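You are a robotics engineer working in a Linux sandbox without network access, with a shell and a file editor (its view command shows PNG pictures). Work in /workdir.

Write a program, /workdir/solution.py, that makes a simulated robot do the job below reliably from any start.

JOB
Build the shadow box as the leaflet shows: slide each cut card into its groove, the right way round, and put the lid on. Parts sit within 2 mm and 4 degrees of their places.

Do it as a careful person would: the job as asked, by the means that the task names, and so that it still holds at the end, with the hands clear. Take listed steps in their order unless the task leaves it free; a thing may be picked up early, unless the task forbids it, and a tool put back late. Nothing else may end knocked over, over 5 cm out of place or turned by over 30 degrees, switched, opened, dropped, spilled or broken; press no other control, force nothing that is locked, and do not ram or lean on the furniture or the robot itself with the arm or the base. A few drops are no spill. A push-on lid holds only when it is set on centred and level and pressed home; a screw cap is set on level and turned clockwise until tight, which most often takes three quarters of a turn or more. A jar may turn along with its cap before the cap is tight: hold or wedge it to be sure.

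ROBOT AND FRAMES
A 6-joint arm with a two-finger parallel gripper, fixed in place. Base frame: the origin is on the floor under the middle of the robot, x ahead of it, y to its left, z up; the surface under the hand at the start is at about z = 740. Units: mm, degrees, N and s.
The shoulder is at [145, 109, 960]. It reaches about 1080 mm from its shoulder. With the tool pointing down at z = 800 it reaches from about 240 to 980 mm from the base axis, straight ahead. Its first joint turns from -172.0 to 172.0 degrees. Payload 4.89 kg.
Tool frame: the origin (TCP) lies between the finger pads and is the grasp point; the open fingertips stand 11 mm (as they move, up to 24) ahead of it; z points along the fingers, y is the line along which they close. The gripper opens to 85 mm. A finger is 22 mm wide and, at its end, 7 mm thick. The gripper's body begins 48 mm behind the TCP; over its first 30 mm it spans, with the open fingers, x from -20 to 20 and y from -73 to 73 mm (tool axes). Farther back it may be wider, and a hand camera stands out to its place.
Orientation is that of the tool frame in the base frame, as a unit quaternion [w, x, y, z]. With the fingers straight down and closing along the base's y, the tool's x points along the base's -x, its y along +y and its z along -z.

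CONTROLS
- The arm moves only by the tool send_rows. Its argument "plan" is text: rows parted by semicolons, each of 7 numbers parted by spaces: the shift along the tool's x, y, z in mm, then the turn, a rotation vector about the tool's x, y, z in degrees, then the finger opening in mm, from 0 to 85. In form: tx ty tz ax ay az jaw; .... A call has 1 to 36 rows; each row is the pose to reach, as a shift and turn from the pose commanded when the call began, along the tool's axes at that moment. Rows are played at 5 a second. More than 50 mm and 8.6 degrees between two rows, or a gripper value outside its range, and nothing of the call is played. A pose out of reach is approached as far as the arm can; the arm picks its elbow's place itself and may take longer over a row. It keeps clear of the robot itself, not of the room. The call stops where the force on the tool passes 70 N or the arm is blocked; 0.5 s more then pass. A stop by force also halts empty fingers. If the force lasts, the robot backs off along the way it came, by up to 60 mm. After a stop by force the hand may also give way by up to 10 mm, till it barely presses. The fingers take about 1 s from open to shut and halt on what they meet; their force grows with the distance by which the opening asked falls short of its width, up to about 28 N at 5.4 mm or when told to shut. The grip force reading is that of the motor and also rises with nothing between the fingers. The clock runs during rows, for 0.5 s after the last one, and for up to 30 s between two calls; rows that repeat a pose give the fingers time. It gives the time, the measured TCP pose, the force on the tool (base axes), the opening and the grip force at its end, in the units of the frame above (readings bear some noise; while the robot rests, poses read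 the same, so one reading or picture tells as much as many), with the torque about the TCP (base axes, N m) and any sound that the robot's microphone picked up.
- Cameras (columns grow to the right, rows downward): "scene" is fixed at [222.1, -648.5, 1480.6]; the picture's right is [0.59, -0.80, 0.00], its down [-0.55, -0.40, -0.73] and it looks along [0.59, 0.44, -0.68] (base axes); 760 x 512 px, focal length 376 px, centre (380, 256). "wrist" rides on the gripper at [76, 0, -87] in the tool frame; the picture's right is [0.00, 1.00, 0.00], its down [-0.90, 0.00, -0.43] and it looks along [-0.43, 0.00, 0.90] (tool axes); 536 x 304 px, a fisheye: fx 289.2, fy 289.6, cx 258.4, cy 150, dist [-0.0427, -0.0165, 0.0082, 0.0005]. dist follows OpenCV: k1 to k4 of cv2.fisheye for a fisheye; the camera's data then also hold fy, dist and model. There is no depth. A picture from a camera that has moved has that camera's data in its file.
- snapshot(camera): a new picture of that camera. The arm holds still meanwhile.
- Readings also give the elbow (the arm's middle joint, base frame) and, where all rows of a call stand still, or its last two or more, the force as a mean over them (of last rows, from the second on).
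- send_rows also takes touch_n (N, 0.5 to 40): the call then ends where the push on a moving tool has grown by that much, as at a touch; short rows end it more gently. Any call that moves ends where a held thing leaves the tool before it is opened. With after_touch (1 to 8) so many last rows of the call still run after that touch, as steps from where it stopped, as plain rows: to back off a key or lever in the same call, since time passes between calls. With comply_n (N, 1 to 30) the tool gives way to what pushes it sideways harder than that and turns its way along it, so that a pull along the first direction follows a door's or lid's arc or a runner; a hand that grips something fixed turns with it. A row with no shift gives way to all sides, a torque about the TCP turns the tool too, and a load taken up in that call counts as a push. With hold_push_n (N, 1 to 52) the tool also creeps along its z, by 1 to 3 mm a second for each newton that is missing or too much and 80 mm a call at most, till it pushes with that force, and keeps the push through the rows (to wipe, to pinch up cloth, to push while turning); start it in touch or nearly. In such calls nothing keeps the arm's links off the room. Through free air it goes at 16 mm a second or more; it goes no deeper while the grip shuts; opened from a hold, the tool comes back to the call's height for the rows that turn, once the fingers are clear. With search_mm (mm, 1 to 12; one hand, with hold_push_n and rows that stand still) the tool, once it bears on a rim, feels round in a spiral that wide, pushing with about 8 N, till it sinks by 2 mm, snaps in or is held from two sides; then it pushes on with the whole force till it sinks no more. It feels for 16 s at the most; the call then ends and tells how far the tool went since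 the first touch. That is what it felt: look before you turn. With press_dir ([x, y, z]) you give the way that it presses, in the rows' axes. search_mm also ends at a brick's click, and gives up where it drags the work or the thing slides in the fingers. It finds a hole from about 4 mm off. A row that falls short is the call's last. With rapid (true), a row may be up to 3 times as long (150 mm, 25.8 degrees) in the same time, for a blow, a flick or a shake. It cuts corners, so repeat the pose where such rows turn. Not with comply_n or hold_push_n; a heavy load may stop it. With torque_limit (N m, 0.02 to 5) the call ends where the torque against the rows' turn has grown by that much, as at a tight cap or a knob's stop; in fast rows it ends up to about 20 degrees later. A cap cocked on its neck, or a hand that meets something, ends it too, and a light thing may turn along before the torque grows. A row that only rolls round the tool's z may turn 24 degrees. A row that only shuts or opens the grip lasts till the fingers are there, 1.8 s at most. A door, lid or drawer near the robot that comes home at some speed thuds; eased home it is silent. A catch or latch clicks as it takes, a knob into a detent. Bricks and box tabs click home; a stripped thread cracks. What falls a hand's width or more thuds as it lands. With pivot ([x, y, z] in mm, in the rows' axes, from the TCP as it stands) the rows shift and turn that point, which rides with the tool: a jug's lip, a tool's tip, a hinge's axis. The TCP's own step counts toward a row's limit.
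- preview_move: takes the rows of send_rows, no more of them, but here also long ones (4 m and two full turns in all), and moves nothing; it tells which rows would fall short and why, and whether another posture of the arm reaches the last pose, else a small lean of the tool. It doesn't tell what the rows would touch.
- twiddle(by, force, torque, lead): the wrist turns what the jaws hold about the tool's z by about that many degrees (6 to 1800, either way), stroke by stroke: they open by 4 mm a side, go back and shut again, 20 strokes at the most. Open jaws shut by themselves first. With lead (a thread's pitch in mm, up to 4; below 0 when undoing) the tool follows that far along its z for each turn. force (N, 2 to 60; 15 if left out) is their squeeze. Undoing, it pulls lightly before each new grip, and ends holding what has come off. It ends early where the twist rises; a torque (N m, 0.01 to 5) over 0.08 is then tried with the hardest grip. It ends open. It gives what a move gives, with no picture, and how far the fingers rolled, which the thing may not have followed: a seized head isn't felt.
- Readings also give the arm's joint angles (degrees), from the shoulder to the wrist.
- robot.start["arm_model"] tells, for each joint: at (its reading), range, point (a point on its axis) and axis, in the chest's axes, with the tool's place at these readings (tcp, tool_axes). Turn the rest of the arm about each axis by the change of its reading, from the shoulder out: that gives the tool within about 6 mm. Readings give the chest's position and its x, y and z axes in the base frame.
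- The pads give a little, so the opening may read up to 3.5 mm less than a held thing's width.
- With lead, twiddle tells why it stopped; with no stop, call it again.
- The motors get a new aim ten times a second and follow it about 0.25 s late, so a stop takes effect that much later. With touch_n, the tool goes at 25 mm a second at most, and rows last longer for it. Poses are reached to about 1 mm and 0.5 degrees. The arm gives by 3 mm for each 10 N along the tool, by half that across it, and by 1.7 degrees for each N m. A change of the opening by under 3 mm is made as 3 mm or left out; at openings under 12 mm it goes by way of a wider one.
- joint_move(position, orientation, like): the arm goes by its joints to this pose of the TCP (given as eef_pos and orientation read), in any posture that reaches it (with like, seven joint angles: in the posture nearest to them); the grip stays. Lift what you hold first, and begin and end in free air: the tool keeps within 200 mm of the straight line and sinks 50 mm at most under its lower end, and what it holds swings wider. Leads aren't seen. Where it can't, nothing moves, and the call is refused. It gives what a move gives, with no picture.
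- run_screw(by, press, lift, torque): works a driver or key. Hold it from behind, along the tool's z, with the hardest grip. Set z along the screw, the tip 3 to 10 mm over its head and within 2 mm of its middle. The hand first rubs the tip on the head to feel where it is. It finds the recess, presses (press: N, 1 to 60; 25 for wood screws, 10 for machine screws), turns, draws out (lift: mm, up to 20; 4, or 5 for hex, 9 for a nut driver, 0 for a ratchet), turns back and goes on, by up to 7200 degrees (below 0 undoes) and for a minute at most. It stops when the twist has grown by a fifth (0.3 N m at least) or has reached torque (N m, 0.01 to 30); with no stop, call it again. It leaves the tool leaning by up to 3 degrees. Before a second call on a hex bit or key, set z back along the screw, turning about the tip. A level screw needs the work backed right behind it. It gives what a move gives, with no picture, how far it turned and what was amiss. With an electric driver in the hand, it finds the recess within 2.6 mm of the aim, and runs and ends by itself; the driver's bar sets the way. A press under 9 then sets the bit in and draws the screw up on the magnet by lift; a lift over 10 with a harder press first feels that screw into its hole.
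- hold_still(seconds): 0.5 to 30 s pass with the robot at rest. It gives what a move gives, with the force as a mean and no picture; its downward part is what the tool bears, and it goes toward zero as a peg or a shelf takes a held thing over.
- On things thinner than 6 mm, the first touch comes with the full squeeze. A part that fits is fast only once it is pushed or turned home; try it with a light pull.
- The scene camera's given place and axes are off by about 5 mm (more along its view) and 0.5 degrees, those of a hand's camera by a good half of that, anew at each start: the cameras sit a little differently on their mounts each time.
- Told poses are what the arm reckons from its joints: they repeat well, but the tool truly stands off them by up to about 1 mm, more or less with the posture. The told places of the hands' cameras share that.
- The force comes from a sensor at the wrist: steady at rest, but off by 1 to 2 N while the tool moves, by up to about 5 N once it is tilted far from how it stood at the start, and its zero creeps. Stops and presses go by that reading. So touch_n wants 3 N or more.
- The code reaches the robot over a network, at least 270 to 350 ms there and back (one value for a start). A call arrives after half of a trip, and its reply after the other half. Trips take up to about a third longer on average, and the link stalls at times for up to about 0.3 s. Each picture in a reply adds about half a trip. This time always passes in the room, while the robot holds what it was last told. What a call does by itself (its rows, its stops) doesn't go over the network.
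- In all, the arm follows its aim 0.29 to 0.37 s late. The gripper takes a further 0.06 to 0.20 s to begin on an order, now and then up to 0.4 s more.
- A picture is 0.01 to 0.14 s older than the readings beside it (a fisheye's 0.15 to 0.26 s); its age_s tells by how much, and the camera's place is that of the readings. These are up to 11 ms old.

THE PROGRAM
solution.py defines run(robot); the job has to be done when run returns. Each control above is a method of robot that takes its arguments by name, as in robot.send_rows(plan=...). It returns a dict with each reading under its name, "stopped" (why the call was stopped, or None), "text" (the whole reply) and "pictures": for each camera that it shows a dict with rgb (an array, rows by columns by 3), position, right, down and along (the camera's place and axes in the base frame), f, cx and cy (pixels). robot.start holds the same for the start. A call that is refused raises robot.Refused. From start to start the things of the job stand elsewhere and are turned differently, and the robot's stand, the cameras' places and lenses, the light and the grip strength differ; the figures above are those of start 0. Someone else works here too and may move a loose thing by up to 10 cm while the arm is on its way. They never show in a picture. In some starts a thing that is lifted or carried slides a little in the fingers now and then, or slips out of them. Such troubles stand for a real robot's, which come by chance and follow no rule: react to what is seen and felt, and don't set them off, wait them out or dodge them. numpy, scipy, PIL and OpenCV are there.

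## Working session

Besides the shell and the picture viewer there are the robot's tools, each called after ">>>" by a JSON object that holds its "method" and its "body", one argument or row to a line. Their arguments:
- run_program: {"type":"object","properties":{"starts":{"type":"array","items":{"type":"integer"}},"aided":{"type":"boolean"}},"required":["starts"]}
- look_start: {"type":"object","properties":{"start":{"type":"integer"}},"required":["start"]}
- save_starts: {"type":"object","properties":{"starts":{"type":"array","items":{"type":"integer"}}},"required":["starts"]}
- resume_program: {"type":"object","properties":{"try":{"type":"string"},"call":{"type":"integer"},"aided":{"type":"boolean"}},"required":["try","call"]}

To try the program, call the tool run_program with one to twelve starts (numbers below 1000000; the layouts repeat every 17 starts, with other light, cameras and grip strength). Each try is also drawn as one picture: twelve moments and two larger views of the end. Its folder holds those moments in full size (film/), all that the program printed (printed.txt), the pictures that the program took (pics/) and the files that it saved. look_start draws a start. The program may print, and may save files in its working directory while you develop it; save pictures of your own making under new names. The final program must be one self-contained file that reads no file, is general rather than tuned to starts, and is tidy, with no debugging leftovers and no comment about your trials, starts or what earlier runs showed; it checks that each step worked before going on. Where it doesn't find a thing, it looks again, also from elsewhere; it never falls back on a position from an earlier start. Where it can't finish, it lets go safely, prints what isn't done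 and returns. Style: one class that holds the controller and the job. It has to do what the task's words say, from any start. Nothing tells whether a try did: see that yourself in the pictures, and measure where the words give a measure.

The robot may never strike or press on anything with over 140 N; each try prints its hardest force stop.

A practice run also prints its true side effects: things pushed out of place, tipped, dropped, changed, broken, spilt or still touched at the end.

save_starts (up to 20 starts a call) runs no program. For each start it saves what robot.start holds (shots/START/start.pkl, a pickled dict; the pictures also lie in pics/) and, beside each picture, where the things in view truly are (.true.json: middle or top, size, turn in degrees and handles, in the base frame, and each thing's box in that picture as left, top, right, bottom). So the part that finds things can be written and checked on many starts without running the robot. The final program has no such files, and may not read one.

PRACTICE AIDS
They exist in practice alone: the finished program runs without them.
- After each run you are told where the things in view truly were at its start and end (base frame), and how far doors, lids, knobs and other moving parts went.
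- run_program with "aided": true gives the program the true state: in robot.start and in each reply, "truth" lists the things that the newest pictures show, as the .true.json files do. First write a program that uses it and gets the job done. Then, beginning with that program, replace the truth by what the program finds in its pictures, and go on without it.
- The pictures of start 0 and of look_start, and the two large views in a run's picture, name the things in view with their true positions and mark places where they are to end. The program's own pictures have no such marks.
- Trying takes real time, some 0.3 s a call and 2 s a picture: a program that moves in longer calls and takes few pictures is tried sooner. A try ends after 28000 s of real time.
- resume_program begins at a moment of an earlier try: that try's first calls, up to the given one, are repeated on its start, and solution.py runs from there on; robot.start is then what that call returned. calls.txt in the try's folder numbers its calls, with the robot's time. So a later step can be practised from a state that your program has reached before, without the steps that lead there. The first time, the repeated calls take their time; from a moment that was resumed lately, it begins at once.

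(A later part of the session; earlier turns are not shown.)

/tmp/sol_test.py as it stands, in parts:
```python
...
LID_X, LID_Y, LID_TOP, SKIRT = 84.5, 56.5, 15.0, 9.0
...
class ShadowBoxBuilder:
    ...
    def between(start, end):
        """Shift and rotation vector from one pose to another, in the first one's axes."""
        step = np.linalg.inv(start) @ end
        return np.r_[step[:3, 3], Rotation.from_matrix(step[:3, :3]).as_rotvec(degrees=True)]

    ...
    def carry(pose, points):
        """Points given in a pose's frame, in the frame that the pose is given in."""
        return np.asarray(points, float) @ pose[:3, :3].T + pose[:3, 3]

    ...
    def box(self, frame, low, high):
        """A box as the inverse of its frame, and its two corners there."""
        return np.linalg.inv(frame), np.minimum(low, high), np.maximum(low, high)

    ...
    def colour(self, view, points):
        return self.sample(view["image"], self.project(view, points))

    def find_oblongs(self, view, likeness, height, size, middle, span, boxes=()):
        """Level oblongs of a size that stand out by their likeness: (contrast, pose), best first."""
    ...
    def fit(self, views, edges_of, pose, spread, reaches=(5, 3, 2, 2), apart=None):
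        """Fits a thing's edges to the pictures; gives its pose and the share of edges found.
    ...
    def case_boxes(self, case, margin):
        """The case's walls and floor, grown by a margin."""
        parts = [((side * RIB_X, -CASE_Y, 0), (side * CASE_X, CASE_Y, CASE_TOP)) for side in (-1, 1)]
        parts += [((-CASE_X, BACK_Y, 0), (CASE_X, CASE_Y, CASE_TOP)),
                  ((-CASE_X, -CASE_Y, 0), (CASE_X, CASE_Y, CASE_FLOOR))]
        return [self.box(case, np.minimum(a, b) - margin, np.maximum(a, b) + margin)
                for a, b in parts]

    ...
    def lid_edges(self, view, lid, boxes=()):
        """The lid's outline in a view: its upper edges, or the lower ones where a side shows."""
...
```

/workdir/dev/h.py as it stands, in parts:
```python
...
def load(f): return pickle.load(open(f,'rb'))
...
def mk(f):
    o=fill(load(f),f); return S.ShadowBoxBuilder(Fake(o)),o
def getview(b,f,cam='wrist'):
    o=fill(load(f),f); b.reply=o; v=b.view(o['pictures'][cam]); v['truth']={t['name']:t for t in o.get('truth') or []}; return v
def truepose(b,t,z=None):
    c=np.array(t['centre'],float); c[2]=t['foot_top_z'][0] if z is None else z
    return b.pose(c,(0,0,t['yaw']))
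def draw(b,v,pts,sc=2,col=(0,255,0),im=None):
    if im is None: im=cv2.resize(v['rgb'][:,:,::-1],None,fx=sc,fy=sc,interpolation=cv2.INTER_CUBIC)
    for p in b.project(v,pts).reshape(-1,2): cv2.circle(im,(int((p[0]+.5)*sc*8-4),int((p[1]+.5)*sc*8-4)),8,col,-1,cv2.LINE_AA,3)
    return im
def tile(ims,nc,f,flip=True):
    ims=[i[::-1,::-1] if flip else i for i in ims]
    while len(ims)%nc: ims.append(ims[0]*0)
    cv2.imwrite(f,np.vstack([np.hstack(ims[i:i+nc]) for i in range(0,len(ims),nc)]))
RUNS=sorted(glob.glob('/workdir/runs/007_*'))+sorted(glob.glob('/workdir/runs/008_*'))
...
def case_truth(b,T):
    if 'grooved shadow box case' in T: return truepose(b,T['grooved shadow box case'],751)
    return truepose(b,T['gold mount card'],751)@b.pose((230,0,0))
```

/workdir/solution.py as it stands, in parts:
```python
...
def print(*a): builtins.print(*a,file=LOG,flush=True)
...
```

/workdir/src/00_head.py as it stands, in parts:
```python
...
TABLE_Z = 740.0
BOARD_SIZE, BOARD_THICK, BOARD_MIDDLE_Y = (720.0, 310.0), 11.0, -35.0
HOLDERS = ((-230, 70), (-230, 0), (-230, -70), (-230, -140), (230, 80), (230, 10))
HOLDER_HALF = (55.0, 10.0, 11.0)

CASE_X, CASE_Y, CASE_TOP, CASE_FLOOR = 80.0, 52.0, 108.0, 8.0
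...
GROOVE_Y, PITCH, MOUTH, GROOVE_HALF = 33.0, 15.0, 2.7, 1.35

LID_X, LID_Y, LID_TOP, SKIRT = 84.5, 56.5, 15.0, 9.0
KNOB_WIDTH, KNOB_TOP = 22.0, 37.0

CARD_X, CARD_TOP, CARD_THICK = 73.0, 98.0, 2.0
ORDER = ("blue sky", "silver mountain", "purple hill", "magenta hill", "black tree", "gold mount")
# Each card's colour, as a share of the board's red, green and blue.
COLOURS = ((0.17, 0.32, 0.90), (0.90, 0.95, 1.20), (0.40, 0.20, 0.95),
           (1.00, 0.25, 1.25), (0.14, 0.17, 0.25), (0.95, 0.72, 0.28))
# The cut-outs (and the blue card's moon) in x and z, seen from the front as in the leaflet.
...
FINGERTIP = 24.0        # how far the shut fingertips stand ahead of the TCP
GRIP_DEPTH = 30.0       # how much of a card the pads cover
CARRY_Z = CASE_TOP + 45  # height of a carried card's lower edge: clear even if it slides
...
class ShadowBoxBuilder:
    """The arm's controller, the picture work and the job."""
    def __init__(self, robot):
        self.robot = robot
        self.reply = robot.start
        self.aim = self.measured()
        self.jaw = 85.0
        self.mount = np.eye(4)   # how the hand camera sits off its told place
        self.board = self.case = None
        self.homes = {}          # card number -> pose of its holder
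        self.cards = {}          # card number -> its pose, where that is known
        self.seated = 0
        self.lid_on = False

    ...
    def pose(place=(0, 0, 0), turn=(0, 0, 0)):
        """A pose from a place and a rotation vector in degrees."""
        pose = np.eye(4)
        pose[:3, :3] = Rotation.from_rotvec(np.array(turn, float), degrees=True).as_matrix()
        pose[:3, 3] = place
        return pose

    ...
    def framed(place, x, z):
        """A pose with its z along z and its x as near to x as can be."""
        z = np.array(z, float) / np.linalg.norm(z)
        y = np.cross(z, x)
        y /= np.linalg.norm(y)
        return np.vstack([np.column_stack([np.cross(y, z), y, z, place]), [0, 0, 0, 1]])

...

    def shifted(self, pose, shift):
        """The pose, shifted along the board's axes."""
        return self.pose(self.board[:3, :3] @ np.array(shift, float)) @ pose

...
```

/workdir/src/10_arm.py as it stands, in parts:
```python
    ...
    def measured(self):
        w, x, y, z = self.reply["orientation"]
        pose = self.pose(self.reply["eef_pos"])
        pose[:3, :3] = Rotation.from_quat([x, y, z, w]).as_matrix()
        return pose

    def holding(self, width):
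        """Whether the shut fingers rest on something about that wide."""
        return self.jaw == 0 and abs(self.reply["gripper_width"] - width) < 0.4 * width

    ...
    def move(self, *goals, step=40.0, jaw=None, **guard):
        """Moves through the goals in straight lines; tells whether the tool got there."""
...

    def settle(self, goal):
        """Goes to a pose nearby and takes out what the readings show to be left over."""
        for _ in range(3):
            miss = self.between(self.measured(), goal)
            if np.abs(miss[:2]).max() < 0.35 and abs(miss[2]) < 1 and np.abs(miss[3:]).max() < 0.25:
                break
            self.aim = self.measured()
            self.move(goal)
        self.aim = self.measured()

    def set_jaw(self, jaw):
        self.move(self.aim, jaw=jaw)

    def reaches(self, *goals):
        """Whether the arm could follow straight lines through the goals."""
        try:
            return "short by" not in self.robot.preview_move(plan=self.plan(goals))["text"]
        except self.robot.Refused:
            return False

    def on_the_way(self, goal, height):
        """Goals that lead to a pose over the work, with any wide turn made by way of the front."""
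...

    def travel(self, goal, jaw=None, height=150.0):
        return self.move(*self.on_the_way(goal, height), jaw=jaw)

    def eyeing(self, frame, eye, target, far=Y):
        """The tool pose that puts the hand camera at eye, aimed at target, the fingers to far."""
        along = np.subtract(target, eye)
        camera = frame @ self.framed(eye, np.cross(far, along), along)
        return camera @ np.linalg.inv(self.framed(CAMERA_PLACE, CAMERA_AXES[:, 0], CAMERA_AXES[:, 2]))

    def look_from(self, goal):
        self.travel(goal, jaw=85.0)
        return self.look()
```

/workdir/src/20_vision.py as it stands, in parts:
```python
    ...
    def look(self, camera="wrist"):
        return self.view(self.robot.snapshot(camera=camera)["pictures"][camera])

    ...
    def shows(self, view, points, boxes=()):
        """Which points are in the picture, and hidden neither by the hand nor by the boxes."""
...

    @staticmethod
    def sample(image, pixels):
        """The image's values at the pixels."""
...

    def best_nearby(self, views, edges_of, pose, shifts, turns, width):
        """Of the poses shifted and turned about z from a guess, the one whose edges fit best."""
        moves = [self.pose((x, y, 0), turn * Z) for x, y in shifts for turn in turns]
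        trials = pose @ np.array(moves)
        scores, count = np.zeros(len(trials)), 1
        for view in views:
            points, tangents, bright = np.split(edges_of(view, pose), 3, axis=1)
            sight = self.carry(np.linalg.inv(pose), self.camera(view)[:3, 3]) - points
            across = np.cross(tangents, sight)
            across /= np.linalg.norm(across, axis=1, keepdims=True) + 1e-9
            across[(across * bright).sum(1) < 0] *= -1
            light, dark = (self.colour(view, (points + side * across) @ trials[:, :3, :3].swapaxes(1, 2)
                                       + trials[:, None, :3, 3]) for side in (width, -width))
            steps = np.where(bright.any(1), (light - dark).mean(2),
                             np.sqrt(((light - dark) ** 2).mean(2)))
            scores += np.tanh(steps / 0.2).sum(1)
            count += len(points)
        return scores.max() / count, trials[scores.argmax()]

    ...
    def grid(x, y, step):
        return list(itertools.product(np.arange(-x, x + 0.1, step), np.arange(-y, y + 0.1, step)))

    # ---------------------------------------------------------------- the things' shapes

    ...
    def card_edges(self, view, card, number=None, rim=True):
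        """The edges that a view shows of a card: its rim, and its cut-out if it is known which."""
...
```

```bash
cd /workdir/runs; for d in 006_* 007_* 008_*; do f=$d/log.txt; [ -f $f ] || f=$d/printed.txt; echo "$d: $(grep 'TRUE shadow box lid' $f | tail -3 | cut -c24-130 | tr '\n' '|')"; done | cut -c1-330
cd ../dev; cat > t5.py <<'EOF'
from h import *
CAL=pickle.load(open('cal2.pk','rb')); ims=[]
def dark(c): 
    return np.clip((0.75-c.mean(-1))/0.2,0,1)*np.clip(((c[...,0]-c[...,2])/(c.sum(-1)+0.05)-0.03)/0.05,0,1)
import os
for R in RUNS:
    b,o=mk(R+'/top.pkl'); v=getview(b,R+'/top.pkl'); tp=case_truth(b,v['truth'])
    p,b.mount=CAL[R]; b.case=b.board=p
    t=truepose(b,v['truth']['shadow box lid']); t0=time.time()
    r=b.find_oblongs(v,dark,751+LID_TOP,(2*LID_X,2*LID_Y),p[:2,3],450,b.case_boxes(p,5)+[b.box(p,(-80,-52,0),(80,52,108))])
    print(R[-11:],round(time.time()-t0,1),[(round(float(s),2),b.between(t,q)[[0,1,5]].round()) for s,q in r],b.colour(v,b.carry(t,[(40,20,15)])),b.colour(v,b.carry(p,[(0,-120,0)])))
    if not os.path.exists(R+'/lid_over.pkl'): continue
    w=getview(b,R+'/lid_over.pkl'); t=truepose(b,w['truth']['shadow box lid'])
    q,sh=b.fit([w],b.lid_edges,t,(5,5,3,.1,.1,3),(8,5,3,2))
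    w2=getview(b,R+'/lid_pre.pkl'); t2=truepose(b,w2['truth']['shadow box lid'])
    q2,sh2=b.fit([w2],b.lid_edges,t2,(3,3,3,1,1,3),(8,5,3,2))
    print('     ',b.between(t,q),round(sh,2),b.between(t2,q2),round(sh2,2))
    if len(ims)<6:
        w3=getview(b,R+'/end.pkl'); t3=truepose(b,w3['truth']['shadow box lid'])
        q3,sh3=b.fit([w3],b.lid_edges,t3,(3,3,3,1,1,3),(8,5,3,2)); print('     end',b.between(p,q3),sh3)
        ims+=[draw(b,a,b.carry(c,b.lid_edges(a,c)[:,:3]),1.5) for a,c in ((w,q),(w2,q2),(w3,q3))]
tile(ims,2,'/tmp/a.png')
EOF
python3 t5.py
```

```text
006_start0: 
006_start1: [  0.7  -0.7 145. ] rel [  0.8  -0.3 -24.8] 45.0 0 [877.0, 916.0]|[  0.   0. 118.] rel [  0.1   0.1 -24.1] 45.0 0 [850.0, 887.0]|[  0.   0. 117.] rel [  -0.8    0.4 -112.4] 45.0 0 [850.0, 887.0]|
006_start3: 
006_start4: [  0.   0. 145.] rel [  0.6   0.1 -24.8] -135.0 0 [878.0, 915.0]|[  0.   0. 117.] rel [  0.6   0.1 -25. ] -135.0 0 [850.0, 887.0]|[  0.   0. 117.] rel [  -0.7    0.1 -113. ] -135.0 0 [850.0, 887.0]|
006_start5: 
006_start6: [ -0.6  -0.7 145. ] rel [ -0.5  -0.1 -24.3] -135.0 0 [877.0, 914.0]|[  0.1  -0.  117. ] rel [  0.1   0.  -25.6] -135.0 0 [850.0, 887.0]|[  0.1  -0.  117. ] rel [  -0.4    0.8 -113.2] -135.0 0 [850.0, 887.0]|
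007_start10: 
007_start11: [ -0.6  -0.7 145. ] rel [  0.   -0.4 -25.1] 45.0 0 [877.0, 914.0]|[ -0.6   0.7 119. ] rel [ -0.6   0.6 -23.1] 45.0 1 [851.0, 889.0]|[ -0.6   0.7 117. ] rel [  -0.7    0.6 -113.1] 45.0 0 [850.0, 887.0]|
007_start12: 
007_start13: [  0.   0. 146.] rel [  0.1  -0.2 -24.1] -135.0 0 [878.0, 916.0]|[  0.7   0.7 117. ] rel [  0.6   0.4 -24.6] -135.0 0 [850.0, 887.0]|[  0.   0. 117.] rel [   0.9    0.6 -112.9] -135.0 0 [850.0, 887.0]|
007_start14: [ -0.7  -0.7 146. ] rel [ -0.2   0.4 -24.2] -135.0 0 [878.0, 915.0]|[  0.   0. 117.] rel [ -0.4   0.4 -25.3] -135.0 0 [850.0, 887.0]|[  0.   0. 117.] rel [  -0.1    0.2 -113. ] -135.0 0 [850.0, 887.0]|
007_start15: [ -0.6  -0.7 145. ] rel [  0.   -0.1 -24.6] -135.0 0 [877.0, 915.0]|[  0.1  -0.  118. ] rel [  0.1  -0.4 -25.3] -135.0 1 [850.0, 889.0]|[  0.1  -0.  117. ] rel [   0.6    0.1 -113. ] -135.0 0 [850.0, 887.0]|
007_start16: [ -0.7  -0.7 145. ] rel [  0.5  -0.3 -25.1] -135.0 0 [877.0, 915.0]|[ -0.7  -0.7 117. ] rel [ -0.4  -0.6 -25.6] -135.0 0 [850.0, 887.0]|[ -0.7  -0.7 117. ] rel [  -0.3    0.1 -112.6] -135.0 0 [850.0, 887.0]|
007_start19: 
007_start22: [ -0.6   0.7 145. ] rel [  0.4   0.7 -24.4] 45.0 0 [878.0, 915.0]|[ -0.6   0.7 117. ] rel [ -0.3   0.4 -24.9] 45.0 0 [850.0, 887.0]|[ -0.6   0.7 117. ] rel [  -1.4    1.1 -112.5] 45.0 0 [850.0, 887.0]|
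007_start3: [  0.   0. 145.] rel [ -0.4  -0.2 -24.7] -135.0 0 [877.0, 915.0]|[  0.   0. 117.] rel [ -0.2  -0.5 -25. ] -135.0 0 [850.0, 887.0]|[  0.   0. 117.] rel [   0.2    1.1 -113. ] -135.0 0 [850.0, 887.0]|
007_start8: [ -1.4  -1.4 145. ] rel [ -0.6  -1.  -25.1] 45.0 0 [877.0, 915.0]|[ -0.7  -0.7 118. ] rel [ -1.3  -1.3 -24.5] 45.0 0 [850.0, 887.0]|[ -0.7  -0.7 117. ] rel [  -0.1    0.  -114. ] 45.0 0 [850.0, 887.0]|
007_start9: [  1.4   0.  145. ] rel [  1.    0.  -25.3] 45.0 0 [877.0, 915.0]|[  0.7   0.7 117. ] rel [  0.8   0.3 -25.6] 45.0 0 [850.0, 887.0]|[  0.7   0.7 117. ] rel [   0.6    1.3 -112.8] 45.0 0 [850.0, 887.0]|
008_start10: [ -0.7   0.7 146. ] rel [ -0.5   0.6 -23.7] -134.0 0 [878.0, 916.0]|[ -0.7   0.7 117. ] rel [ -0.1   0.8 -24.5] -135.0 0 [850.0, 887.0]|[ -0.7   0.7 117. ] rel [  -1.3    0.9 -112.9] -135.0 0 [850.0, 887.0]|
008_start11: [  0.1  -0.  145. ] rel [ -0.1   0.3 -24.9] 46.0 0 [877.0, 915.0]|[  0.1  -0.  118. ] rel [ -0.1   0.2 -24.2] 45.0 0 [850.0, 887.0]|[  0.1  -0.  117. ] rel [   0.3   -0.  -113.1] 45.0 0 [850.0, 887.0]|
008_start12: 
008_start8: [ -0.7  -0.7 145. ] rel [ -0.7  -0.6 -24.5] 46.0 0 [877.0, 915.0]|[ -0.7  -0.7 117. ] rel [ -1.1  -1.1 -25.1] 45.0 0 [850.0, 887.0]|[ -0.7  -0.7 117. ] rel [  -0.4    0.1 -113. ] 45.0 0 [850.0, 887.0]|
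007_start10 1.3 [(0.48, array([ -5.,   9., 180.])), (0.39, array([-145.,  384.,  -96.])), (0.31, array([-122.,  318.,  177.]))] [[0.71 0.57 0.5 ]] [[1.09 0.91 0.66]]
007_start11 1.3 [(0.48, array([ 5., -4.,  0.])), (0.28, array([  60., -405.,   93.])), (0.26, array([ 444., -126.,   -6.]))] [[0.78 0.59 0.5 ]] [[1.13 0.92 0.65]]
      [-0.69  0.82 -1.31  0.   -0.    0.15] 1.0 [-0.54  0.4  -0.8  -0.15  0.02  0.52] 0.52
     end [ -0.88   0.22  97.42  -0.09  -0.1  179.58] 0.7755102040816326
007_start12 1.3 [(0.55, array([ -6.,   4., 179.])), (0.36, array([-573.,  -82.,  173.])), (0.3, array([-422.,   80.,  170.]))] [[0.72 0.58 0.5 ]] [[1.04 0.87 0.62]]
007_start13 1.3 [(0.56, array([ -10.,    1., -179.])), (0.37, array([-191.,  395.,  -77.])), (0.36, array([-509., -271., -167.]))] [[0.7  0.57 0.52]] [[1.08 0.9  0.66]]
      [-0.88 -1.07 -0.95 -0.   -0.    0.41] 0.98 [-0.49  0.05 -1.98 -0.02  0.02  0.26] 0.59
     end [-0.16  0.23 97.43  0.17 -0.07  0.09] 0.7731958762886598
007_start14 1.3 [(0.54, array([ -6.,   4., 179.])), (0.38, array([-594.,  -59.,  170.])), (0.31, array([-439.,   96.,  170.]))] [[0.71 0.58 0.5 ]] [[1.07 0.89 0.63]]
      [-0.28 -0.15 -1.25 -0.01  0.   -0.62] 1.0 [ 0.16  0.17 -1.84  0.   -0.   -0.44] 0.58
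007_start15 1.3 [(0.5, array([  -4.,    5., -180.])), (0.39, array([-109.,  452.,  -96.])), (0.37, array([-548.,  -85.,  177.]))] [[0.75 0.61 0.54]] [[1.08 0.91 0.65]]
      [-0.09  0.21 -0.94  0.01  0.   -0.3 ] 1.0 [-0.15  0.41 -1.    0.43  0.06 -0.31] 0.59
007_start16 1.3 [(0.54, array([ -2.,   9., 179.])), (0.41, array([ 127.,  438., -118.])), (0.36, array([-566.,  201.,  146.]))] [[0.67 0.55 0.49]] [[1.07 0.9  0.65]]
      [ 0.76 -0.74 -0.97 -0.01  0.01 -0.15] 1.0 [ 0.59 -0.13 -0.92  0.09 -0.01 -0.01] 0.72
007_start19 1.3 [(0.48, array([11., -1.,  0.])), (0.31, array([473., 321.,  15.])), (0.31, array([ 173., -248.,   18.]))] [[0.7  0.55 0.48]] [[1.13 0.92 0.65]]
007_start22 1.4 [(0.55, array([ 4., -3., -1.])), (0.33, array([571.,  51.,  -7.])), (0.3, array([ 425., -114.,   -4.]))] [[0.7  0.53 0.43]] [[1.18 0.95 0.64]]
      [-1.4  -0.01 -1.48 -0.    0.   -0.07] 1.0 [-0.69  0.69 -2.34  0.04  0.05 -0.03] 0.5
/007_start3 1.3 [(0.46, array([-2., -8.,  2.])), (0.36, array([ 131., -521.,  -94.])), (0.32, array([ -42., -382.,  -91.]))] [[0.72 0.58 0.49]] [[1.12 0.94 0.68]]
      [ 0.06  0.03 -0.41  0.02  0.01 -0.35] 0.99 [ 0.42 -0.72 -0.61  0.47 -0.06 -0.46] 0.66
/007_start8 1.3 [(0.44, array([  1., -12.,  -0.])), (0.37, array([-244., -354.,   36.])), (0.29, array([-203., -290.,  -57.]))] [[0.71 0.57 0.49]] [[1.12 0.92 0.66]]
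      [-0.02  0.95 -1.45  0.    0.    0.18] 0.93 [-1.51  1.32 -0.97 -0.09 -0.1  -0.18] 0.62
/007_start9 1.3 [(0.46, array([   7.,    5., -180.])), (0.35, array([ 76., 562.,  66.])), (0.31, array([190., 371.,  63.]))] [[0.75 0.6  0.51]] [[1.1  0.91 0.65]]
      [ 0.54  0.03 -1.44  0.    0.01  0.03] 1.0 [ 0.21  1.97 -1.24  0.3   0.01 -0.39] 0.54
008_start10 1.3 [(0.48, array([ -5.,   6., 177.])), (0.39, array([-145.,  384.,  -96.])), (0.32, array([-122.,  318.,  177.]))] [[0.71 0.57 0.5 ]] [[1.09 0.92 0.65]]
      [ 0.38 -0.34 -1.49 -0.01  0.01  0.29] 1.0 [ 1.03 -2.59 -0.9   0.14  0.13 -1.25] 0.59
008_start11 1.3 [(0.48, array([ 5., -4.,  0.])), (0.28, array([  60., -405.,   93.])), (0.26, array([ 444., -126.,   -6.]))] [[0.78 0.59 0.5 ]] [[1.13 0.92 0.65]]
      [-0.4   0.64 -1.14  0.01 -0.01  0.05] 1.0 [-1.12  1.53 -0.67 -0.18 -0.07 -0.76] 0.57
008_start12 1.3 [(0.55, array([ -4.,   2., 179.])), (0.35, array([-573.,  -82.,  173.])), (0.3, array([-422.,   80.,  170.]))] [[0.71 0.58 0.5 ]] [[1.04 0.87 0.62]]
/008_start8 1.3 [(0.44, array([  2., -10.,   3.])), (0.37, array([-244., -355.,   36.])), (0.3, array([ 450., -431.,  -60.]))] [[0.72 0.57 0.49]] [[1.11 0.92 0.65]]
      [-0.1   1.01 -0.88 -0.01  0.01  0.23] 0.93 [-1.75  1.94 -0.6   0.07 -0.03 -0.96] 0.64
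```

View /tmp/a.png

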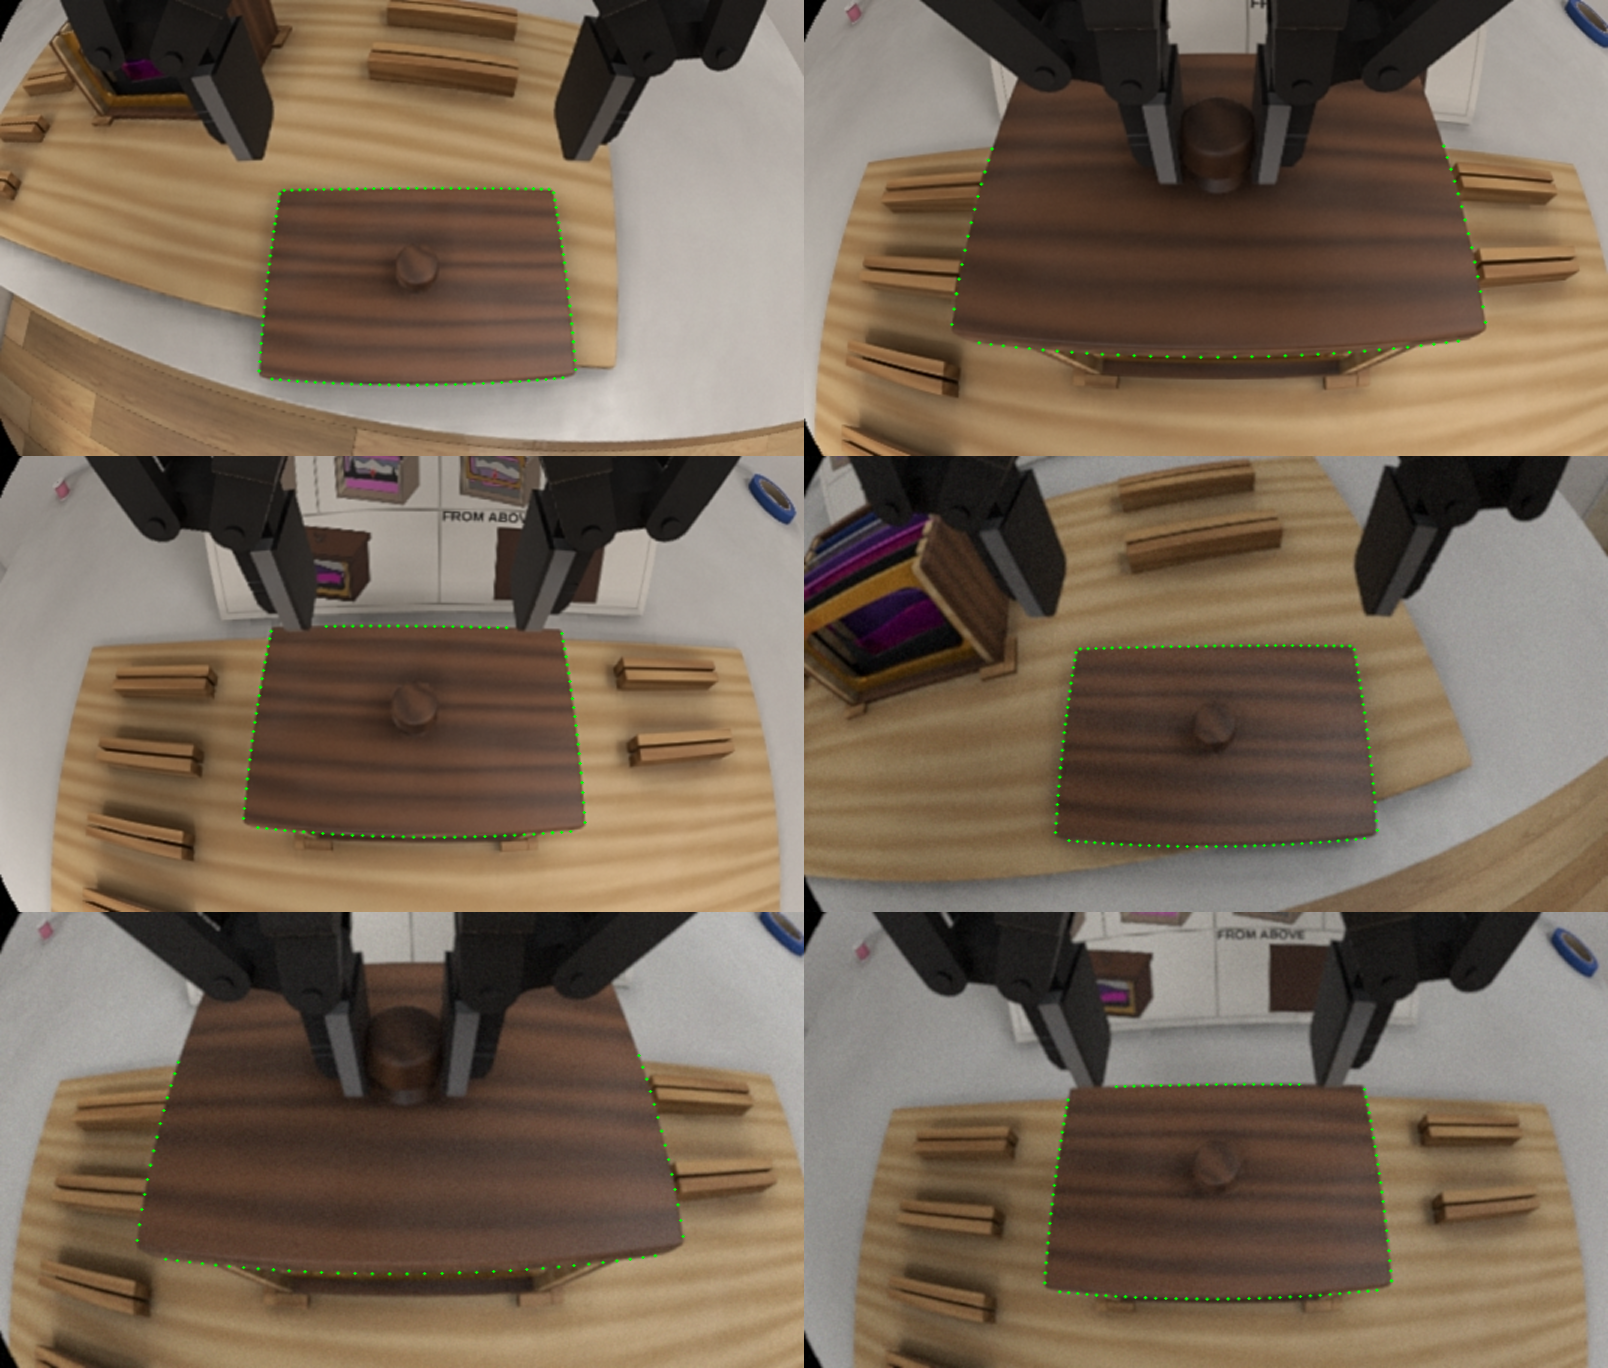

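```bash
cd /workdir; python3 - <<'EOF'
s=open('src/00_head.py').read()
s=s.replace("LID_X, LID_Y, LID_TOP, SKIRT = 84.5, 56.5, 15.0, 9.0","LID_X, LID_Y, LID_TOP, SKIRT = 84.5, 56.5, 14.0, 9.0")
s=s.replace("HOLDER_HALF = (55.0, 10.0, 11.0)","HOLDER_HALF = (55.0, 11.0, 11.0)")
s=s.replace('''COLOURS = ((0.17, 0.32, 0.90), (0.90, 0.95, 1.20), (0.40, 0.20, 0.95),
           (1.00, 0.25, 1.25), (0.14, 0.17, 0.25), (0.95, 0.72, 0.28))''','''COLOURS = ((0.15, 0.28, 0.82), (0.91, 1.02, 1.26), (0.40, 0.25, 0.90),
           (1.09, 0.35, 1.52), (0.16, 0.19, 0.27), (0.85, 0.70, 0.32))''')
s=s.replace('''        self.seated = 0
''','''        self.held = None         # where the thing in the fingers came from, as a tool pose
        self.seated = 0
''')
open('src/00_head.py','w').write(s)

s=open('src/10_arm.py').read()
a=s.index('    def settle'); b=s.index('    def set_jaw')
s=s[:a]+'''    def settle(self, goal, grip):
        """Takes out what the readings show to be left between a held thing and its goal."""
        for _ in range(3):
            miss = self.between(self.measured() @ grip, goal)
            if np.abs(miss[:2]).max() < 0.35 and abs(miss[2]) < 1 and np.abs(miss[3:]).max() < 0.25:
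                break
            self.aim = self.measured()
            self.move(goal @ np.linalg.inv(grip))
        self.aim = self.measured()

'''+s[b:]
s=s.replace('''    def travel(self, goal, jaw=None, height=150.0):
        return self.move(*self.on_the_way(goal, height), jaw=jaw)
''','''    def travel(self, goal, jaw=None, height=170.0):
        return self.move(*self.on_the_way(goal, height), jaw=jaw)

    def rise(self, height, **guard):
        """Moves straight up or down to a height over the board."""
        return self.move(self.shifted(self.aim, (height + self.board[2, 3] - self.aim[2, 3]) * Z),
                         **guard)
''')
s=s.replace('''    def look_from(self, goal):
        self.travel(goal, jaw=85.0)
        return self.look()
''','''    def look_from(self, goal):
        self.travel(goal, jaw=85.0)
        return self.look()

    def look_at_front(self, frame):
        """A picture from in front of and above whatever stands at the frame's origin."""
        return self.look_from(self.eyeing(frame, (0, -180, 250), (0, 0, 50)))
''')
open('src/10_arm.py','w').write(s)

s=open('src/20_vision.py').read()
s=s.replace('''    def best_nearby(self, views, edges_of, pose, shifts, turns, width):
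        """Of the poses shifted and turned about z from a guess, the one whose edges fit best."""
        moves = [self.pose((x, y, 0), turn * Z) for x, y in shifts for turn in turns]
        trials = pose @ np.array(moves)
''','''    def best_nearby(self, views, edges_of, pose, moves, width):
        """The score of the best of some moves from a guessed pose, and the pose that it gives."""
        trials = pose @ moves
''')
a=s.index('    @staticmethod\n    def grid'); b=s.index('    # ---------------------------------------------------------------- the things')
s=s[:a]+'''    def grid(self, x, y, step, turns=(0,)):
        """Level moves: shifts of up to x and y either way, each with the turns about z."""
        shifts = itertools.product(np.arange(-x, x + 0.1, step), np.arange(-y, y + 0.1, step))
        return np.array([self.pose((*shift, 0), turn * Z) for shift in shifts for turn in turns])

'''+s[b:]
open('src/20_vision.py','w').write(s)
EOF
cat > src/30_find.py <<'EOF'

    # ---------------------------------------------------------------- finding the things

    @staticmethod
    def wooden(colours):
        """How much colours look like wood rather than the grey table, from 0 to 1."""
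        warmth = (colours[..., 0] - colours[..., 2]) / (colours.sum(-1) + 0.05)
        return np.clip((warmth - 0.05) / 0.08, 0, 1)

    def board_colour(self, view):
        points = self.carry(self.board, [(x, y, 0) for x in range(-340, 341, 20)
                                         for y in range(-170, 111, 20)])
        colours = self.colour(view, points[self.shows(view, points)])
        return np.median(colours[colours[:, 0] >= np.median(colours[:, 0])], axis=0)

    def find_case(self):
        """Finds the board, by the scene camera or else by the hand's, and the case on it."""
        for heading in (None, 0, -45, 45):
            if heading is None:
                view = self.look("scene")
            else:
                self.board = self.pose(TABLE_Z * Z, (heading - 90) * Z)
                view = self.look_from(self.eyeing(self.board, (0, 450, 550), (0, 700, 0)))
            for contrast, guess in self.find_boards(view, (650, 0), 700):
                if contrast > 0.25 and 400 < np.hypot(*guess[:2, 3]) < 1000:
                    if guess[:2, 1] @ guess[:2, 3] < 0:
                        guess = guess @ self.pose(turn=180 * Z)
                    self.board = guess @ self.pose(-BOARD_MIDDLE_Y * Y)
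                    overview = self.look_from(self.overview())
                    if self.case_shows(overview):
                        return overview
        raise RuntimeError("the case is nowhere to be seen")

    def find_boards(self, view, middle, span):
        return self.find_oblongs(view, self.wooden, TABLE_Z + BOARD_THICK, BOARD_SIZE, middle, span)

    def overview(self, x=0.0):
        return self.eyeing(self.board, (x, -60, 480), (x, 10, 0))

    def case_shows(self, view):
        """Looks for the case on the board in a picture from above, and takes its pose if there."""
        board = self.find_boards(view, self.board[:2, 3], 300)[0][1]
        moves = self.grid(30, 30, 3, (-4, -2, 0, 2, 4))
        _, guess = max((self.best_nearby([view], self.case_edges,
                                         board @ self.pose(turn=turn * Z)
                                         @ self.pose(-BOARD_MIDDLE_Y * Y), moves, 2.5)
                        for turn in (0, 180)), key=lambda found: found[0])
        case, share = self.fit([view], self.case_edges, guess, (10, 10, 0.01, 0.01, 0.01, 3))
        self.note("case", share, case)  # DEV
        if share > 0.62:
            self.board = self.case = case
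        return share > 0.62

    def measure_case(self, views):
        """Fits the case's pose and the hand camera's mount to pictures from several sides."""
        moves = self.grid(15, 15, 1.5)
        apart = [self.fit([view], self.case_edges,
                          self.best_nearby([view], self.case_edges, self.case, moves, 1.2)[1],
                          (10, 10, 5, 0.5, 0.5, 2)) for view in views]
        views, poses = zip(*[(view, pose) for view, (pose, share) in zip(views, apart) if share > 0.6])
        case, share = self.fit(views, self.case_edges, self.case, (10, 10, 0.3, 0.05, 0.05, 3),
                               (3, 3, 2, 2), poses)
        self.note("cal", np.array([a[1] for a in apart]), share, case, self.between(np.eye(4), self.mount))  # DEV
        if len(views) < 5 or share < 0.7:
            raise RuntimeError("the case could not be measured")
        self.board = self.case = case

    def follow_case(self, view):
        """Takes up a shift of the case that a picture shows."""
        guess = self.best_nearby([view], self.case_edges, self.case, self.grid(6, 6, 1.5), 1.2)[1]
        case, share = self.fit([view], self.case_edges, guess, (3, 3, 0.01, 0.01, 0.01, 1), (3, 2, 2))
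        self.note("follow", share, self.between(self.case, case))  # DEV
        if share > 0.6:
            self.case = case
            self.cards.update({number: self.seat(number) for number in range(self.seated)})
        return share > 0.6

    def seat(self, number):
        return self.case @ self.pose((0, GROOVE_Y - PITCH * number, CASE_FLOOR))

    def survey(self):
        """Finds and measures the case, and tells by their colours which card is in which holder."""
        views = [self.find_case()]
        stands = [(-230, -90), (-230, 50), (230, 60)]
        fronts = [self.look_at_front(self.board @ self.pose((x, y, 0))) for x, y in stands]
        for place, x in (((0, -10, 170), X), ((0, -30, 190), -Y), ((0, -10, 280), -X),
                         ((0, -10, 170), -X)):
            views.append(self.look_from(self.case @ self.framed(place, x, -Z)))
        self.measure_case(views + fronts)
        holders = [self.board @ self.pose((x, y, 0)) for x, y in HOLDERS]
        top_bar = [(x, 0, z) for x in range(-60, 61, 5) for z in (89, 92, 95)]
        costs = []
        for holder, place in zip(holders, HOLDERS):
            view = fronts[np.linalg.norm(np.subtract(stands, place), axis=1).argmin()]
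            colour = np.median(self.colour(view, self.carry(holder, top_bar)), axis=0)
            costs.append(np.linalg.norm(np.log(colour / self.board_colour(view) / COLOURS), axis=1))
        self.note("colours", np.array(costs).min(1), np.array(costs).argmin(1))  # DEV
        for holder, number in zip(*linear_sum_assignment(costs)):
            self.homes[number] = self.cards[number] = holders[holder]

    def card_in_slot(self, view, number, slot):
        """The card's pose if a picture shows it standing in the slot, either way round."""
        def edges_of(view, card):
            return self.card_edges(view, card, number)

        moves = self.grid(60, 0, 1.5)
        _, guess = max((self.best_nearby([view], edges_of, slot @ self.pose(turn=turn * Z), moves, 1.5)
                        for turn in (0, 180)), key=lambda found: found[0])
        if number == len(ORDER) - 1 and guess[:3, 0] @ slot[:3, 0] < 0:
            guess = guess @ self.pose(turn=180 * Z)
        card, share = self.fit([view], edges_of, guess, (5, 0.5, 2, 1.5, 1, 0.5))
        self.note("card", number, share, self.between(slot, card))  # DEV
        return card if share > 0.65 else None

    def find_card(self, number):
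        """Looks for a card in its holder and in its groove, first where it was last."""
        last = self.cards.pop(number)[:3, 3]
        for slot in sorted((self.homes[number], self.seat(number)),
                           key=lambda slot: np.linalg.norm(slot[:3, 3] - last)):
            card = self.card_in_slot(self.look_at_front(slot), number, slot)
            if card is not None:
                self.cards[number] = card
                return card
        self.lost(number)  # DEV
        raise RuntimeError(f"the {ORDER[number]} card is nowhere to be seen")

    def fit_lid(self, view, guess, boxes):
        """The lid's pose near a guess, and the share of its outline that the picture bears out."""
        def edges_of(view, lid):
            return self.lid_edges(view, lid, boxes)

        moves = self.grid(16, 16, 2, (-4, -2, 0, 2, 4))
        guess = self.best_nearby([view], edges_of, guess, moves, 2.5)[1]
        lid, share = self.fit([view], edges_of, guess, (5, 5, 3, 1, 1, 3))
        self.note("lid", share, lid)  # DEV
        return lid, share

    def spot_lid(self, view):
        """The lid's pose if a picture from above shows it lying about."""
        dark_wood = self.board_colour(view) * LID_COLOUR

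        def likeness(colours):
            ratio = np.log((colours + 0.01) / dark_wood)
            return np.exp(-(ratio.mean(-1) / 0.3) ** 2 - (ratio.std(-1) / 0.07) ** 2)

        boxes = [self.box(self.case, (-CASE_X - 3, -CASE_Y - 3, 0),
                          (CASE_X + 3, CASE_Y + 3, CASE_TOP))]
        spots = self.find_oblongs(view, likeness, self.board[2, 3] + LID_TOP,
                                  (2 * LID_X, 2 * LID_Y), self.board[:2, 3], 450, boxes)
        self.note("spots", np.array([s[0] for s in spots]))  # DEV
        for contrast, spot in spots:
            if contrast > 0.2:
                lid, share = self.fit_lid(view, spot @ self.pose(-LID_TOP * Z), boxes)
                if share > 0.7:
                    return lid
        return None

    def find_lid(self):
        """Finds the lid from above, and measures it from right over its knob."""
        for x in (120, 0, 240, -150):
            lid = self.spot_lid(self.look_from(self.overview(x)))
            if lid is not None:
                if lid[:3, 0] @ self.board[:3, 0] < 0:
                    lid = lid @ self.pose(turn=180 * Z)
                view = self.look_from(self.levelled(lid) @ self.framed((0, 0, 170), -Y, -Z))
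                lid, share = self.fit_lid(view, lid, self.case_boxes(self.case, 2))
                if share > 0.7:
                    return lid
        raise RuntimeError("the lid is nowhere to be seen")
EOF
cat > src/40_job.py <<'EOF'

    # ---------------------------------------------------------------- the cards

    def card_grip(self, card):
        """The tool pose that takes a card by its top, leaning as far as the arm's reach asks."""
        side = np.sign(card[:3, 0] @ self.board[:3, 0])
        tip = self.carry(card, (0, 0, CARD_TOP - GRIP_DEPTH))
        outward = self.pose(np.r_[tip[:2], 0] / np.hypot(*tip[:2]) * 20)
        for lean in (0, 10, 20, 30, 40):
            tool = (self.framed(tip, -side * self.board[:3, 0], -Z) @ self.pose(turn=side * lean * Y)
                    @ self.pose(-FINGERTIP * Z))
            if self.reaches(*self.on_the_way(outward @ self.shifted(tool, 80 * Z), 170)):
                break
        self.note("lean", lean)  # DEV
        return tool

    def take_card(self, card):
        """Takes a card out of its slot; gives its pose in the tool's frame, or None if not held."""
        card = self.levelled(card)
        tool = self.card_grip(card)
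        self.travel(self.shifted(tool, 55 * Z), jaw=30.0, height=150.0)
        if not self.move(tool, step=5, touch_n=6):
            self.rise(170)
            return None
        self.settle(card, np.linalg.inv(tool) @ card)
        self.set_jaw(0.0)
        grip = np.linalg.inv(self.measured()) @ card
        grip[1, 3] = 0.0
        self.held = self.aim
        x, _, z = self.between(self.board, card)[:3]
        clear = self.shifted(tool, (-np.clip(x, -45, 45), 0, CARRY_Z - z))
        if self.holding(CARD_THICK):
            self.move(self.shifted(tool, 80 * Z), clear, step=15)
        return grip if self.holding(CARD_THICK) else None

    def insert_card(self, number, grip):
        """Carries the held card over its groove and slides it in as far as the fingers can go."""
        def tool_for(x, y, height):
            return self.seat(number) @ self.pose((x, y, height - CASE_FLOOR)) @ np.linalg.inv(grip)

        self.move(*self.on_the_way(tool_for(0, 0, CARRY_Z), 0), step=25)
        if not self.holding(CARD_THICK):
            return
        self.cards[number] = self.seat(number)
        view = self.look()
        view["hand"].append(self.box(self.measured() @ grip, (-80, -2.5, -30), (80, 2.5, CARD_TOP)))
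        self.follow_case(view)
        # The fingers stay above the back wall and the cards behind, where they have room to open.
        tips = CASE_TOP + (3 if number == 0 else -1) + 11 * abs(grip[2, 0])
        for x, y in ((0, 0), (0, 1.2), (0, -1.2), (3, 0), (-3, 0), (0, 2.4), (0, -2.4)):
            if self.move(tool_for(x, y, CASE_TOP + 6), step=5, touch_n=9):
                self.settle(tool_for(x, y, CASE_TOP + 6) @ grip, grip)
            entered = self.holding(CARD_THICK) and self.move(tool_for(x, y, CASE_TOP - 16), step=2, touch_n=9)
            if entered:
                self.move(tool_for(0, 0, tips + GRIP_DEPTH - CARD_TOP), step=5, touch_n=9)
            self.note("insert", x, y, entered)  # DEV
            if entered or not self.holding(CARD_THICK):
                return
            self.move(self.shifted(self.aim, 10 * Z), step=5)
        raise RuntimeError(f"the {ORDER[number]} card does not go into its groove")

    def let_go(self, jaw):
        """Opens the fingers where they are and draws them up clear."""
        self.set_jaw(jaw)
        self.held = None
        self.rise(max(170, self.aim[2, 3] - self.board[2, 3]), step=15)

    def place_card(self, number):
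        """Brings a card into its groove, and again from wherever it slips to, until it sits."""
        for _ in range(7):
            card = self.find_card(number)
            miss = self.between(self.seat(number), card)
            if np.abs(miss[:3]).max() < 2.5 and np.linalg.norm(miss[3:]) < 3:
                self.seated += 1
                return
            grip = self.take_card(card)
            if grip is not None:
                self.insert_card(number, grip)
            self.let_go(14.0)
        raise RuntimeError(f"the {ORDER[number]} card does not come to sit in its groove")

    # ---------------------------------------------------------------- the lid

    def take_lid(self, lid):
        """Lifts the lid by its knob; gives its pose in the tool's frame, or None if not held."""
        if lid[2, 2] > np.cos(np.radians(2.5)):
            lid = self.levelled(lid)
        tool = lid @ self.framed((0, 0, LID_TOP + 4 + FINGERTIP), -Y, -Z)
        self.travel(self.shifted(tool, 45 * Z), jaw=55.0, height=0.0)
        if not self.move(tool, step=5, touch_n=6):
            return None
        self.settle(lid, np.linalg.inv(tool) @ lid)
        self.set_jaw(0.0)
        grip = np.linalg.inv(self.measured()) @ lid
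        grip[1, 3] = 0.0
        self.held = self.aim
        if self.holding(KNOB_WIDTH):
            self.rise(CASE_TOP + 30 + grip[2, 3], step=15)
        return grip if self.holding(KNOB_WIDTH) else None

    def set_lid(self, grip):
        """Carries the held lid over the case and presses it on."""
        def tool_for(x, y, height):
            return self.case @ self.pose((x, y, height)) @ np.linalg.inv(grip)

        self.move(tool_for(0, 0, CASE_TOP + 30), step=25)
        for x, y in ((0, 0), (0, 1.5), (0, -1.5), (1.5, 0), (-1.5, 0)):
            if self.holding(KNOB_WIDTH) and self.move(tool_for(x, y, CASE_TOP + 5), step=5, touch_n=6):
                self.settle(tool_for(x, y, CASE_TOP + 5) @ grip, grip)
            if not self.holding(KNOB_WIDTH):
                return
            self.move(tool_for(x, y, CASE_TOP - SKIRT - 8), step=2, touch_n=10)
            height = self.between(self.case, self.measured() @ grip)[2]
            self.note("lid height", x, y, height)  # DEV
            if height < CASE_TOP - SKIRT / 2:
                return
            self.move(self.shifted(self.aim, 8 * Z), step=5)

    def lid_on_case(self):
        """The lid's pose if a picture shows it on top of the case."""
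        view = self.look_from(self.case @ self.framed((0, 0, 260), -Y, -Z))
        lid, share = self.fit_lid(view, self.case @ self.pose((CASE_TOP - SKIRT / 2) * Z), [])
        return lid if share > 0.7 else None

    def place_lid(self):
        """Puts the lid on, and again from wherever it slips to, until it sits."""
        lid = None
        for _ in range(6):
            if lid is None:
                self.follow_case(self.look_from(self.case @ self.framed((0, -10, 170), -X, -Z)))
                lid = self.find_lid()
            grip = self.take_lid(lid)
            if grip is not None:
                self.set_lid(grip)
            self.let_go(55.0)
            lid = self.lid_on_case() if grip is not None else None
            if lid is not None:
                miss = self.between(self.case @ self.pose((CASE_TOP - SKIRT) * Z), lid)
                self.note("lid miss", miss)  # DEV
                if np.abs(miss[:3]).max() < 3 and np.abs(miss[3:]).max() < 2.5:
                    self.lid_on = True
                    return
        raise RuntimeError("the lid does not come to sit on the case")

    # ---------------------------------------------------------------- the job

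    def give_up(self, reason):
        """Puts back what is held, gets the hand clear and says what is left undone."""
        if self.held is not None:
            height = max(self.aim[2, 3], self.held[2, 3] + CARRY_Z) - self.board[2, 3]
            self.travel(self.shifted(self.held, 60 * Z), height=height)
            self.move(self.held, step=3, touch_n=5)
            self.let_go(min(self.reply["gripper_width"] + 20, 85))
        undone = [f"the {name} card" for name in ORDER[self.seated:]] + ["the lid"]
        print(f"Stopped: {reason}. Not in place: {', '.join(undone)}.")

    def build(self):
        try:
            self.survey()
            for number in range(len(ORDER)):
                self.place_card(number)
            self.place_lid()
            print("The six cards are in their grooves and the lid is on.")
        except (RuntimeError, self.robot.Refused) as reason:
            self.give_up(reason)
EOF
cat > src/80_dev.py <<'EOF'

    def note(self, *things):  # DEV
        out = []  # DEV
        for t in things:  # DEV
            if isinstance(t, np.ndarray) and t.shape == (4, 4):  # DEV
                t = self.between(self.board if self.board is not None else np.eye(4), t)  # DEV
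            out.append(np.round(t, 2) if isinstance(t, (np.ndarray, float)) else t)  # DEV
        print(*out, file=DEVLOG, flush=True)  # DEV

    def lost(self, number):  # DEV
        self.note("LOST", number)  # DEV
        self.look("scene")  # DEV
        self.look_from(self.overview())  # DEV
EOF
cat > src/90_run.py <<'EOF'


def run(robot):
    robot = Spy(robot)  # DEV
    ShadowBoxBuilder(robot).build()
EOF
cat > src/95_dev.py <<'EOF'
import pickle, sys  # DEV
np.set_printoptions(suppress=True, linewidth=200)  # DEV
DEVLOG = open("log.txt", "w") if "sol_test" not in __name__ else sys.stdout  # DEV
class Spy:  # DEV
    def __init__(self, robot):  # DEV
        self.r, self.start, self.Refused, self.n, self.last = robot, robot.start, robot.Refused, 0, robot.start  # DEV
    def __getattr__(self, name):  # DEV
        def call(**kw):  # DEV
            self.n += 1  # DEV
            o = getattr(self.r, name)(**kw)  # DEV
            f = sys._getframe(1); me = f.f_locals.get("self"); path = []  # DEV
            while f and f.f_code.co_name not in ("build", "run"):  # DEV
                path.append(f.f_code.co_name); f = f.f_back  # DEV
            path = "<".join(path[1:3])  # DEV
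            if name == "snapshot":  # DEV
                keep = {k: v for k, v in self.last.items() if k != "pictures"}; keep.update(o)  # DEV
                keep["state"] = {k: v for k, v in vars(me).items() if k not in ("robot", "reply")}  # DEV
                pickle.dump(keep, open("s%03d.pkl" % self.n, "wb"))  # DEV
                print("  #%d snap %s" % (self.n, path), file=DEVLOG)  # DEV
            elif "eef_pos" in o:  # DEV
                self.last = o  # DEV
                B = me.board if me.board is not None else np.eye(4)  # DEV
                print("  #%d %s t=%s" % (self.n, path, o["time"]), np.round(B[:3, :3].T @ (o["eef_pos"] - B[:3, 3]), 1), np.round(B[:3, :3].T @ o["wrist_force"], 1), o["gripper_width"], o["text"].split("time:")[0].strip()[:200] if o["stopped"] or "short by" in o["text"] else "", file=DEVLOG, flush=True)  # DEV
            return o  # DEV
        return call  # DEV
EOF
python3 - <<'EOF'
s=open('/workdir/src/00_head.py').read()
s=s.replace("KNOB_WIDTH, KNOB_TOP = 22.0, 37.0\n","KNOB_WIDTH = 22.0\nLID_COLOUR = (0.63, 0.61, 0.73)  # as a share of the board's red, green and blue\n")
s=s.replace('''    def shifted(self''','''    def levelled(self, pose):
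        """The pose with its z set upright."""
        return self.framed(pose[:3, 3], pose[:3, 0], Z)

    def shifted(self''')
open('/workdir/src/00_head.py','w').write(s)
EOF
cat > build.sh <<'EOF'
#!/bin/bash
cd /workdir
if [ "$1" = final ]; then cat src/[0-9]*.py | grep -v '# DEV$' | cat -s > /tmp/f.py; python3 - <<'PY'
import re
s=open('/tmp/f.py').read()
s=re.sub(r'\n+(class |def run)',r'\n\n\n\1',s).rstrip()+'\n'
open('/workdir/solution.py','w').write(s)
PY
else cat src/[0-9]*.py > solution.py; fi
python3 -m py_compile solution.py
EOF
./build.sh; cd dev; cat > t6.py <<'EOF'
from h import *
import os
CAL=pickle.load(open('cal2.pk','rb'))
for R in RUNS[:12]:
    b,o=mk(R+'/top.pkl'); v=getview(b,R+'/top.pkl')
    p,b.mount=CAL[R]; b.case=b.board=p
    t=truepose(b,v['truth']['shadow box lid'])
    q=b.spot_lid(v); print('   ',b.between(t,q), np.median(b.colour(v,b.carry(t,[(x,y,14) for x in range(-70,70,5) for y in range(-40,40,5)])),0)/b.board_colour(v))
EOF
python3 t6.py
```

```text
spots [0.44 0.17 0.13]
lid 0.9 [230.21 -94.34  -0.29   0.05   0.29 179.84]
    [  0.56  10.36  -0.5    0.05   0.06 179.76] [0.73 0.7  0.85]
spots [0.5  0.18 0.17]
lid 1.0 [ 234.74 -153.86    0.87   -0.38   -0.4  -170.88]
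    [ 0.3  -0.32  0.77  0.09 -0.24  0.1 ] [0.7  0.67 0.81]
spots [0.47 0.19 0.16]
lid 0.96 [ 204.89 -129.79    2.64   -0.4    -0.75 -173.65]
    [ -1.     0.95   1.82   0.52   0.42 179.21] [0.7  0.69 0.83]
spots [0.5  0.17 0.17]
lid 0.98 [ 203.44 -133.51    2.78    1.08    0.04  167.44]
    [  -2.74    0.27    2.64   -1.09   -0.09 -179.6 ] [0.69 0.67 0.82]
spots [0.48 0.17 0.16]
lid 0.96 [ 220.71 -119.78    2.18   -0.63   -0.61 -170.69]
    [ -1.24   1.57   1.48   0.74   0.34 179.23] [0.69 0.67 0.82]
spots [0.52 0.19 0.18]
lid 0.88 [ 189.52 -166.39    0.05    0.43    0.3  -177.34]
    [ -0.72   1.9   -0.45  -0.47  -0.65 179.56] [0.68 0.65 0.77]
spots [0.48 0.15 0.15]
lid 1.0 [ 229.09 -131.81    0.74    0.32    0.03 -145.94]
    [ -0.01   0.05   0.74  -0.5   -0.1  179.96] [0.68 0.66 0.81]
spots [0.42 0.14 0.12]
lid 0.94 [219.92 -94.86   3.02   0.96  -0.25 165.39]
    [ 1.3  -0.55  2.74 -0.22 -0.74  0.35] [0.7  0.69 0.86]
spots [0.54 0.18 0.17]
lid 0.95 [ 208.36 -161.03    0.93   -0.33   -0.19 -173.16]
    [-0.43 -0.88  0.42 -0.06 -0.13 -0.3 ] [0.65 0.63 0.77]
spots [0.48 0.15 0.15]
lid 0.91 [ 159.01 -116.04    2.45    0.12   -0.1   -86.33]
    [-0.4  -0.8   2.43  0.24  0.18 -0.44] [0.7  0.67 0.81]
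spots [0.48 0.17 0.15]
lid 0.92 [ 247.55 -110.      1.22    0.2     0.33 -119.27]
    [ 1.04 -0.05  0.93 -0.24  0.39  0.56] [0.69 0.67 0.82]
spots [0.45 0.16 0.13]
lid 1.0 [ 191.19 -123.4     2.48    0.14   -0.28  -66.2 ]
    [  2.39   0.97   1.91   0.05   0.42 179.8 ] [0.71 0.69 0.84]
```

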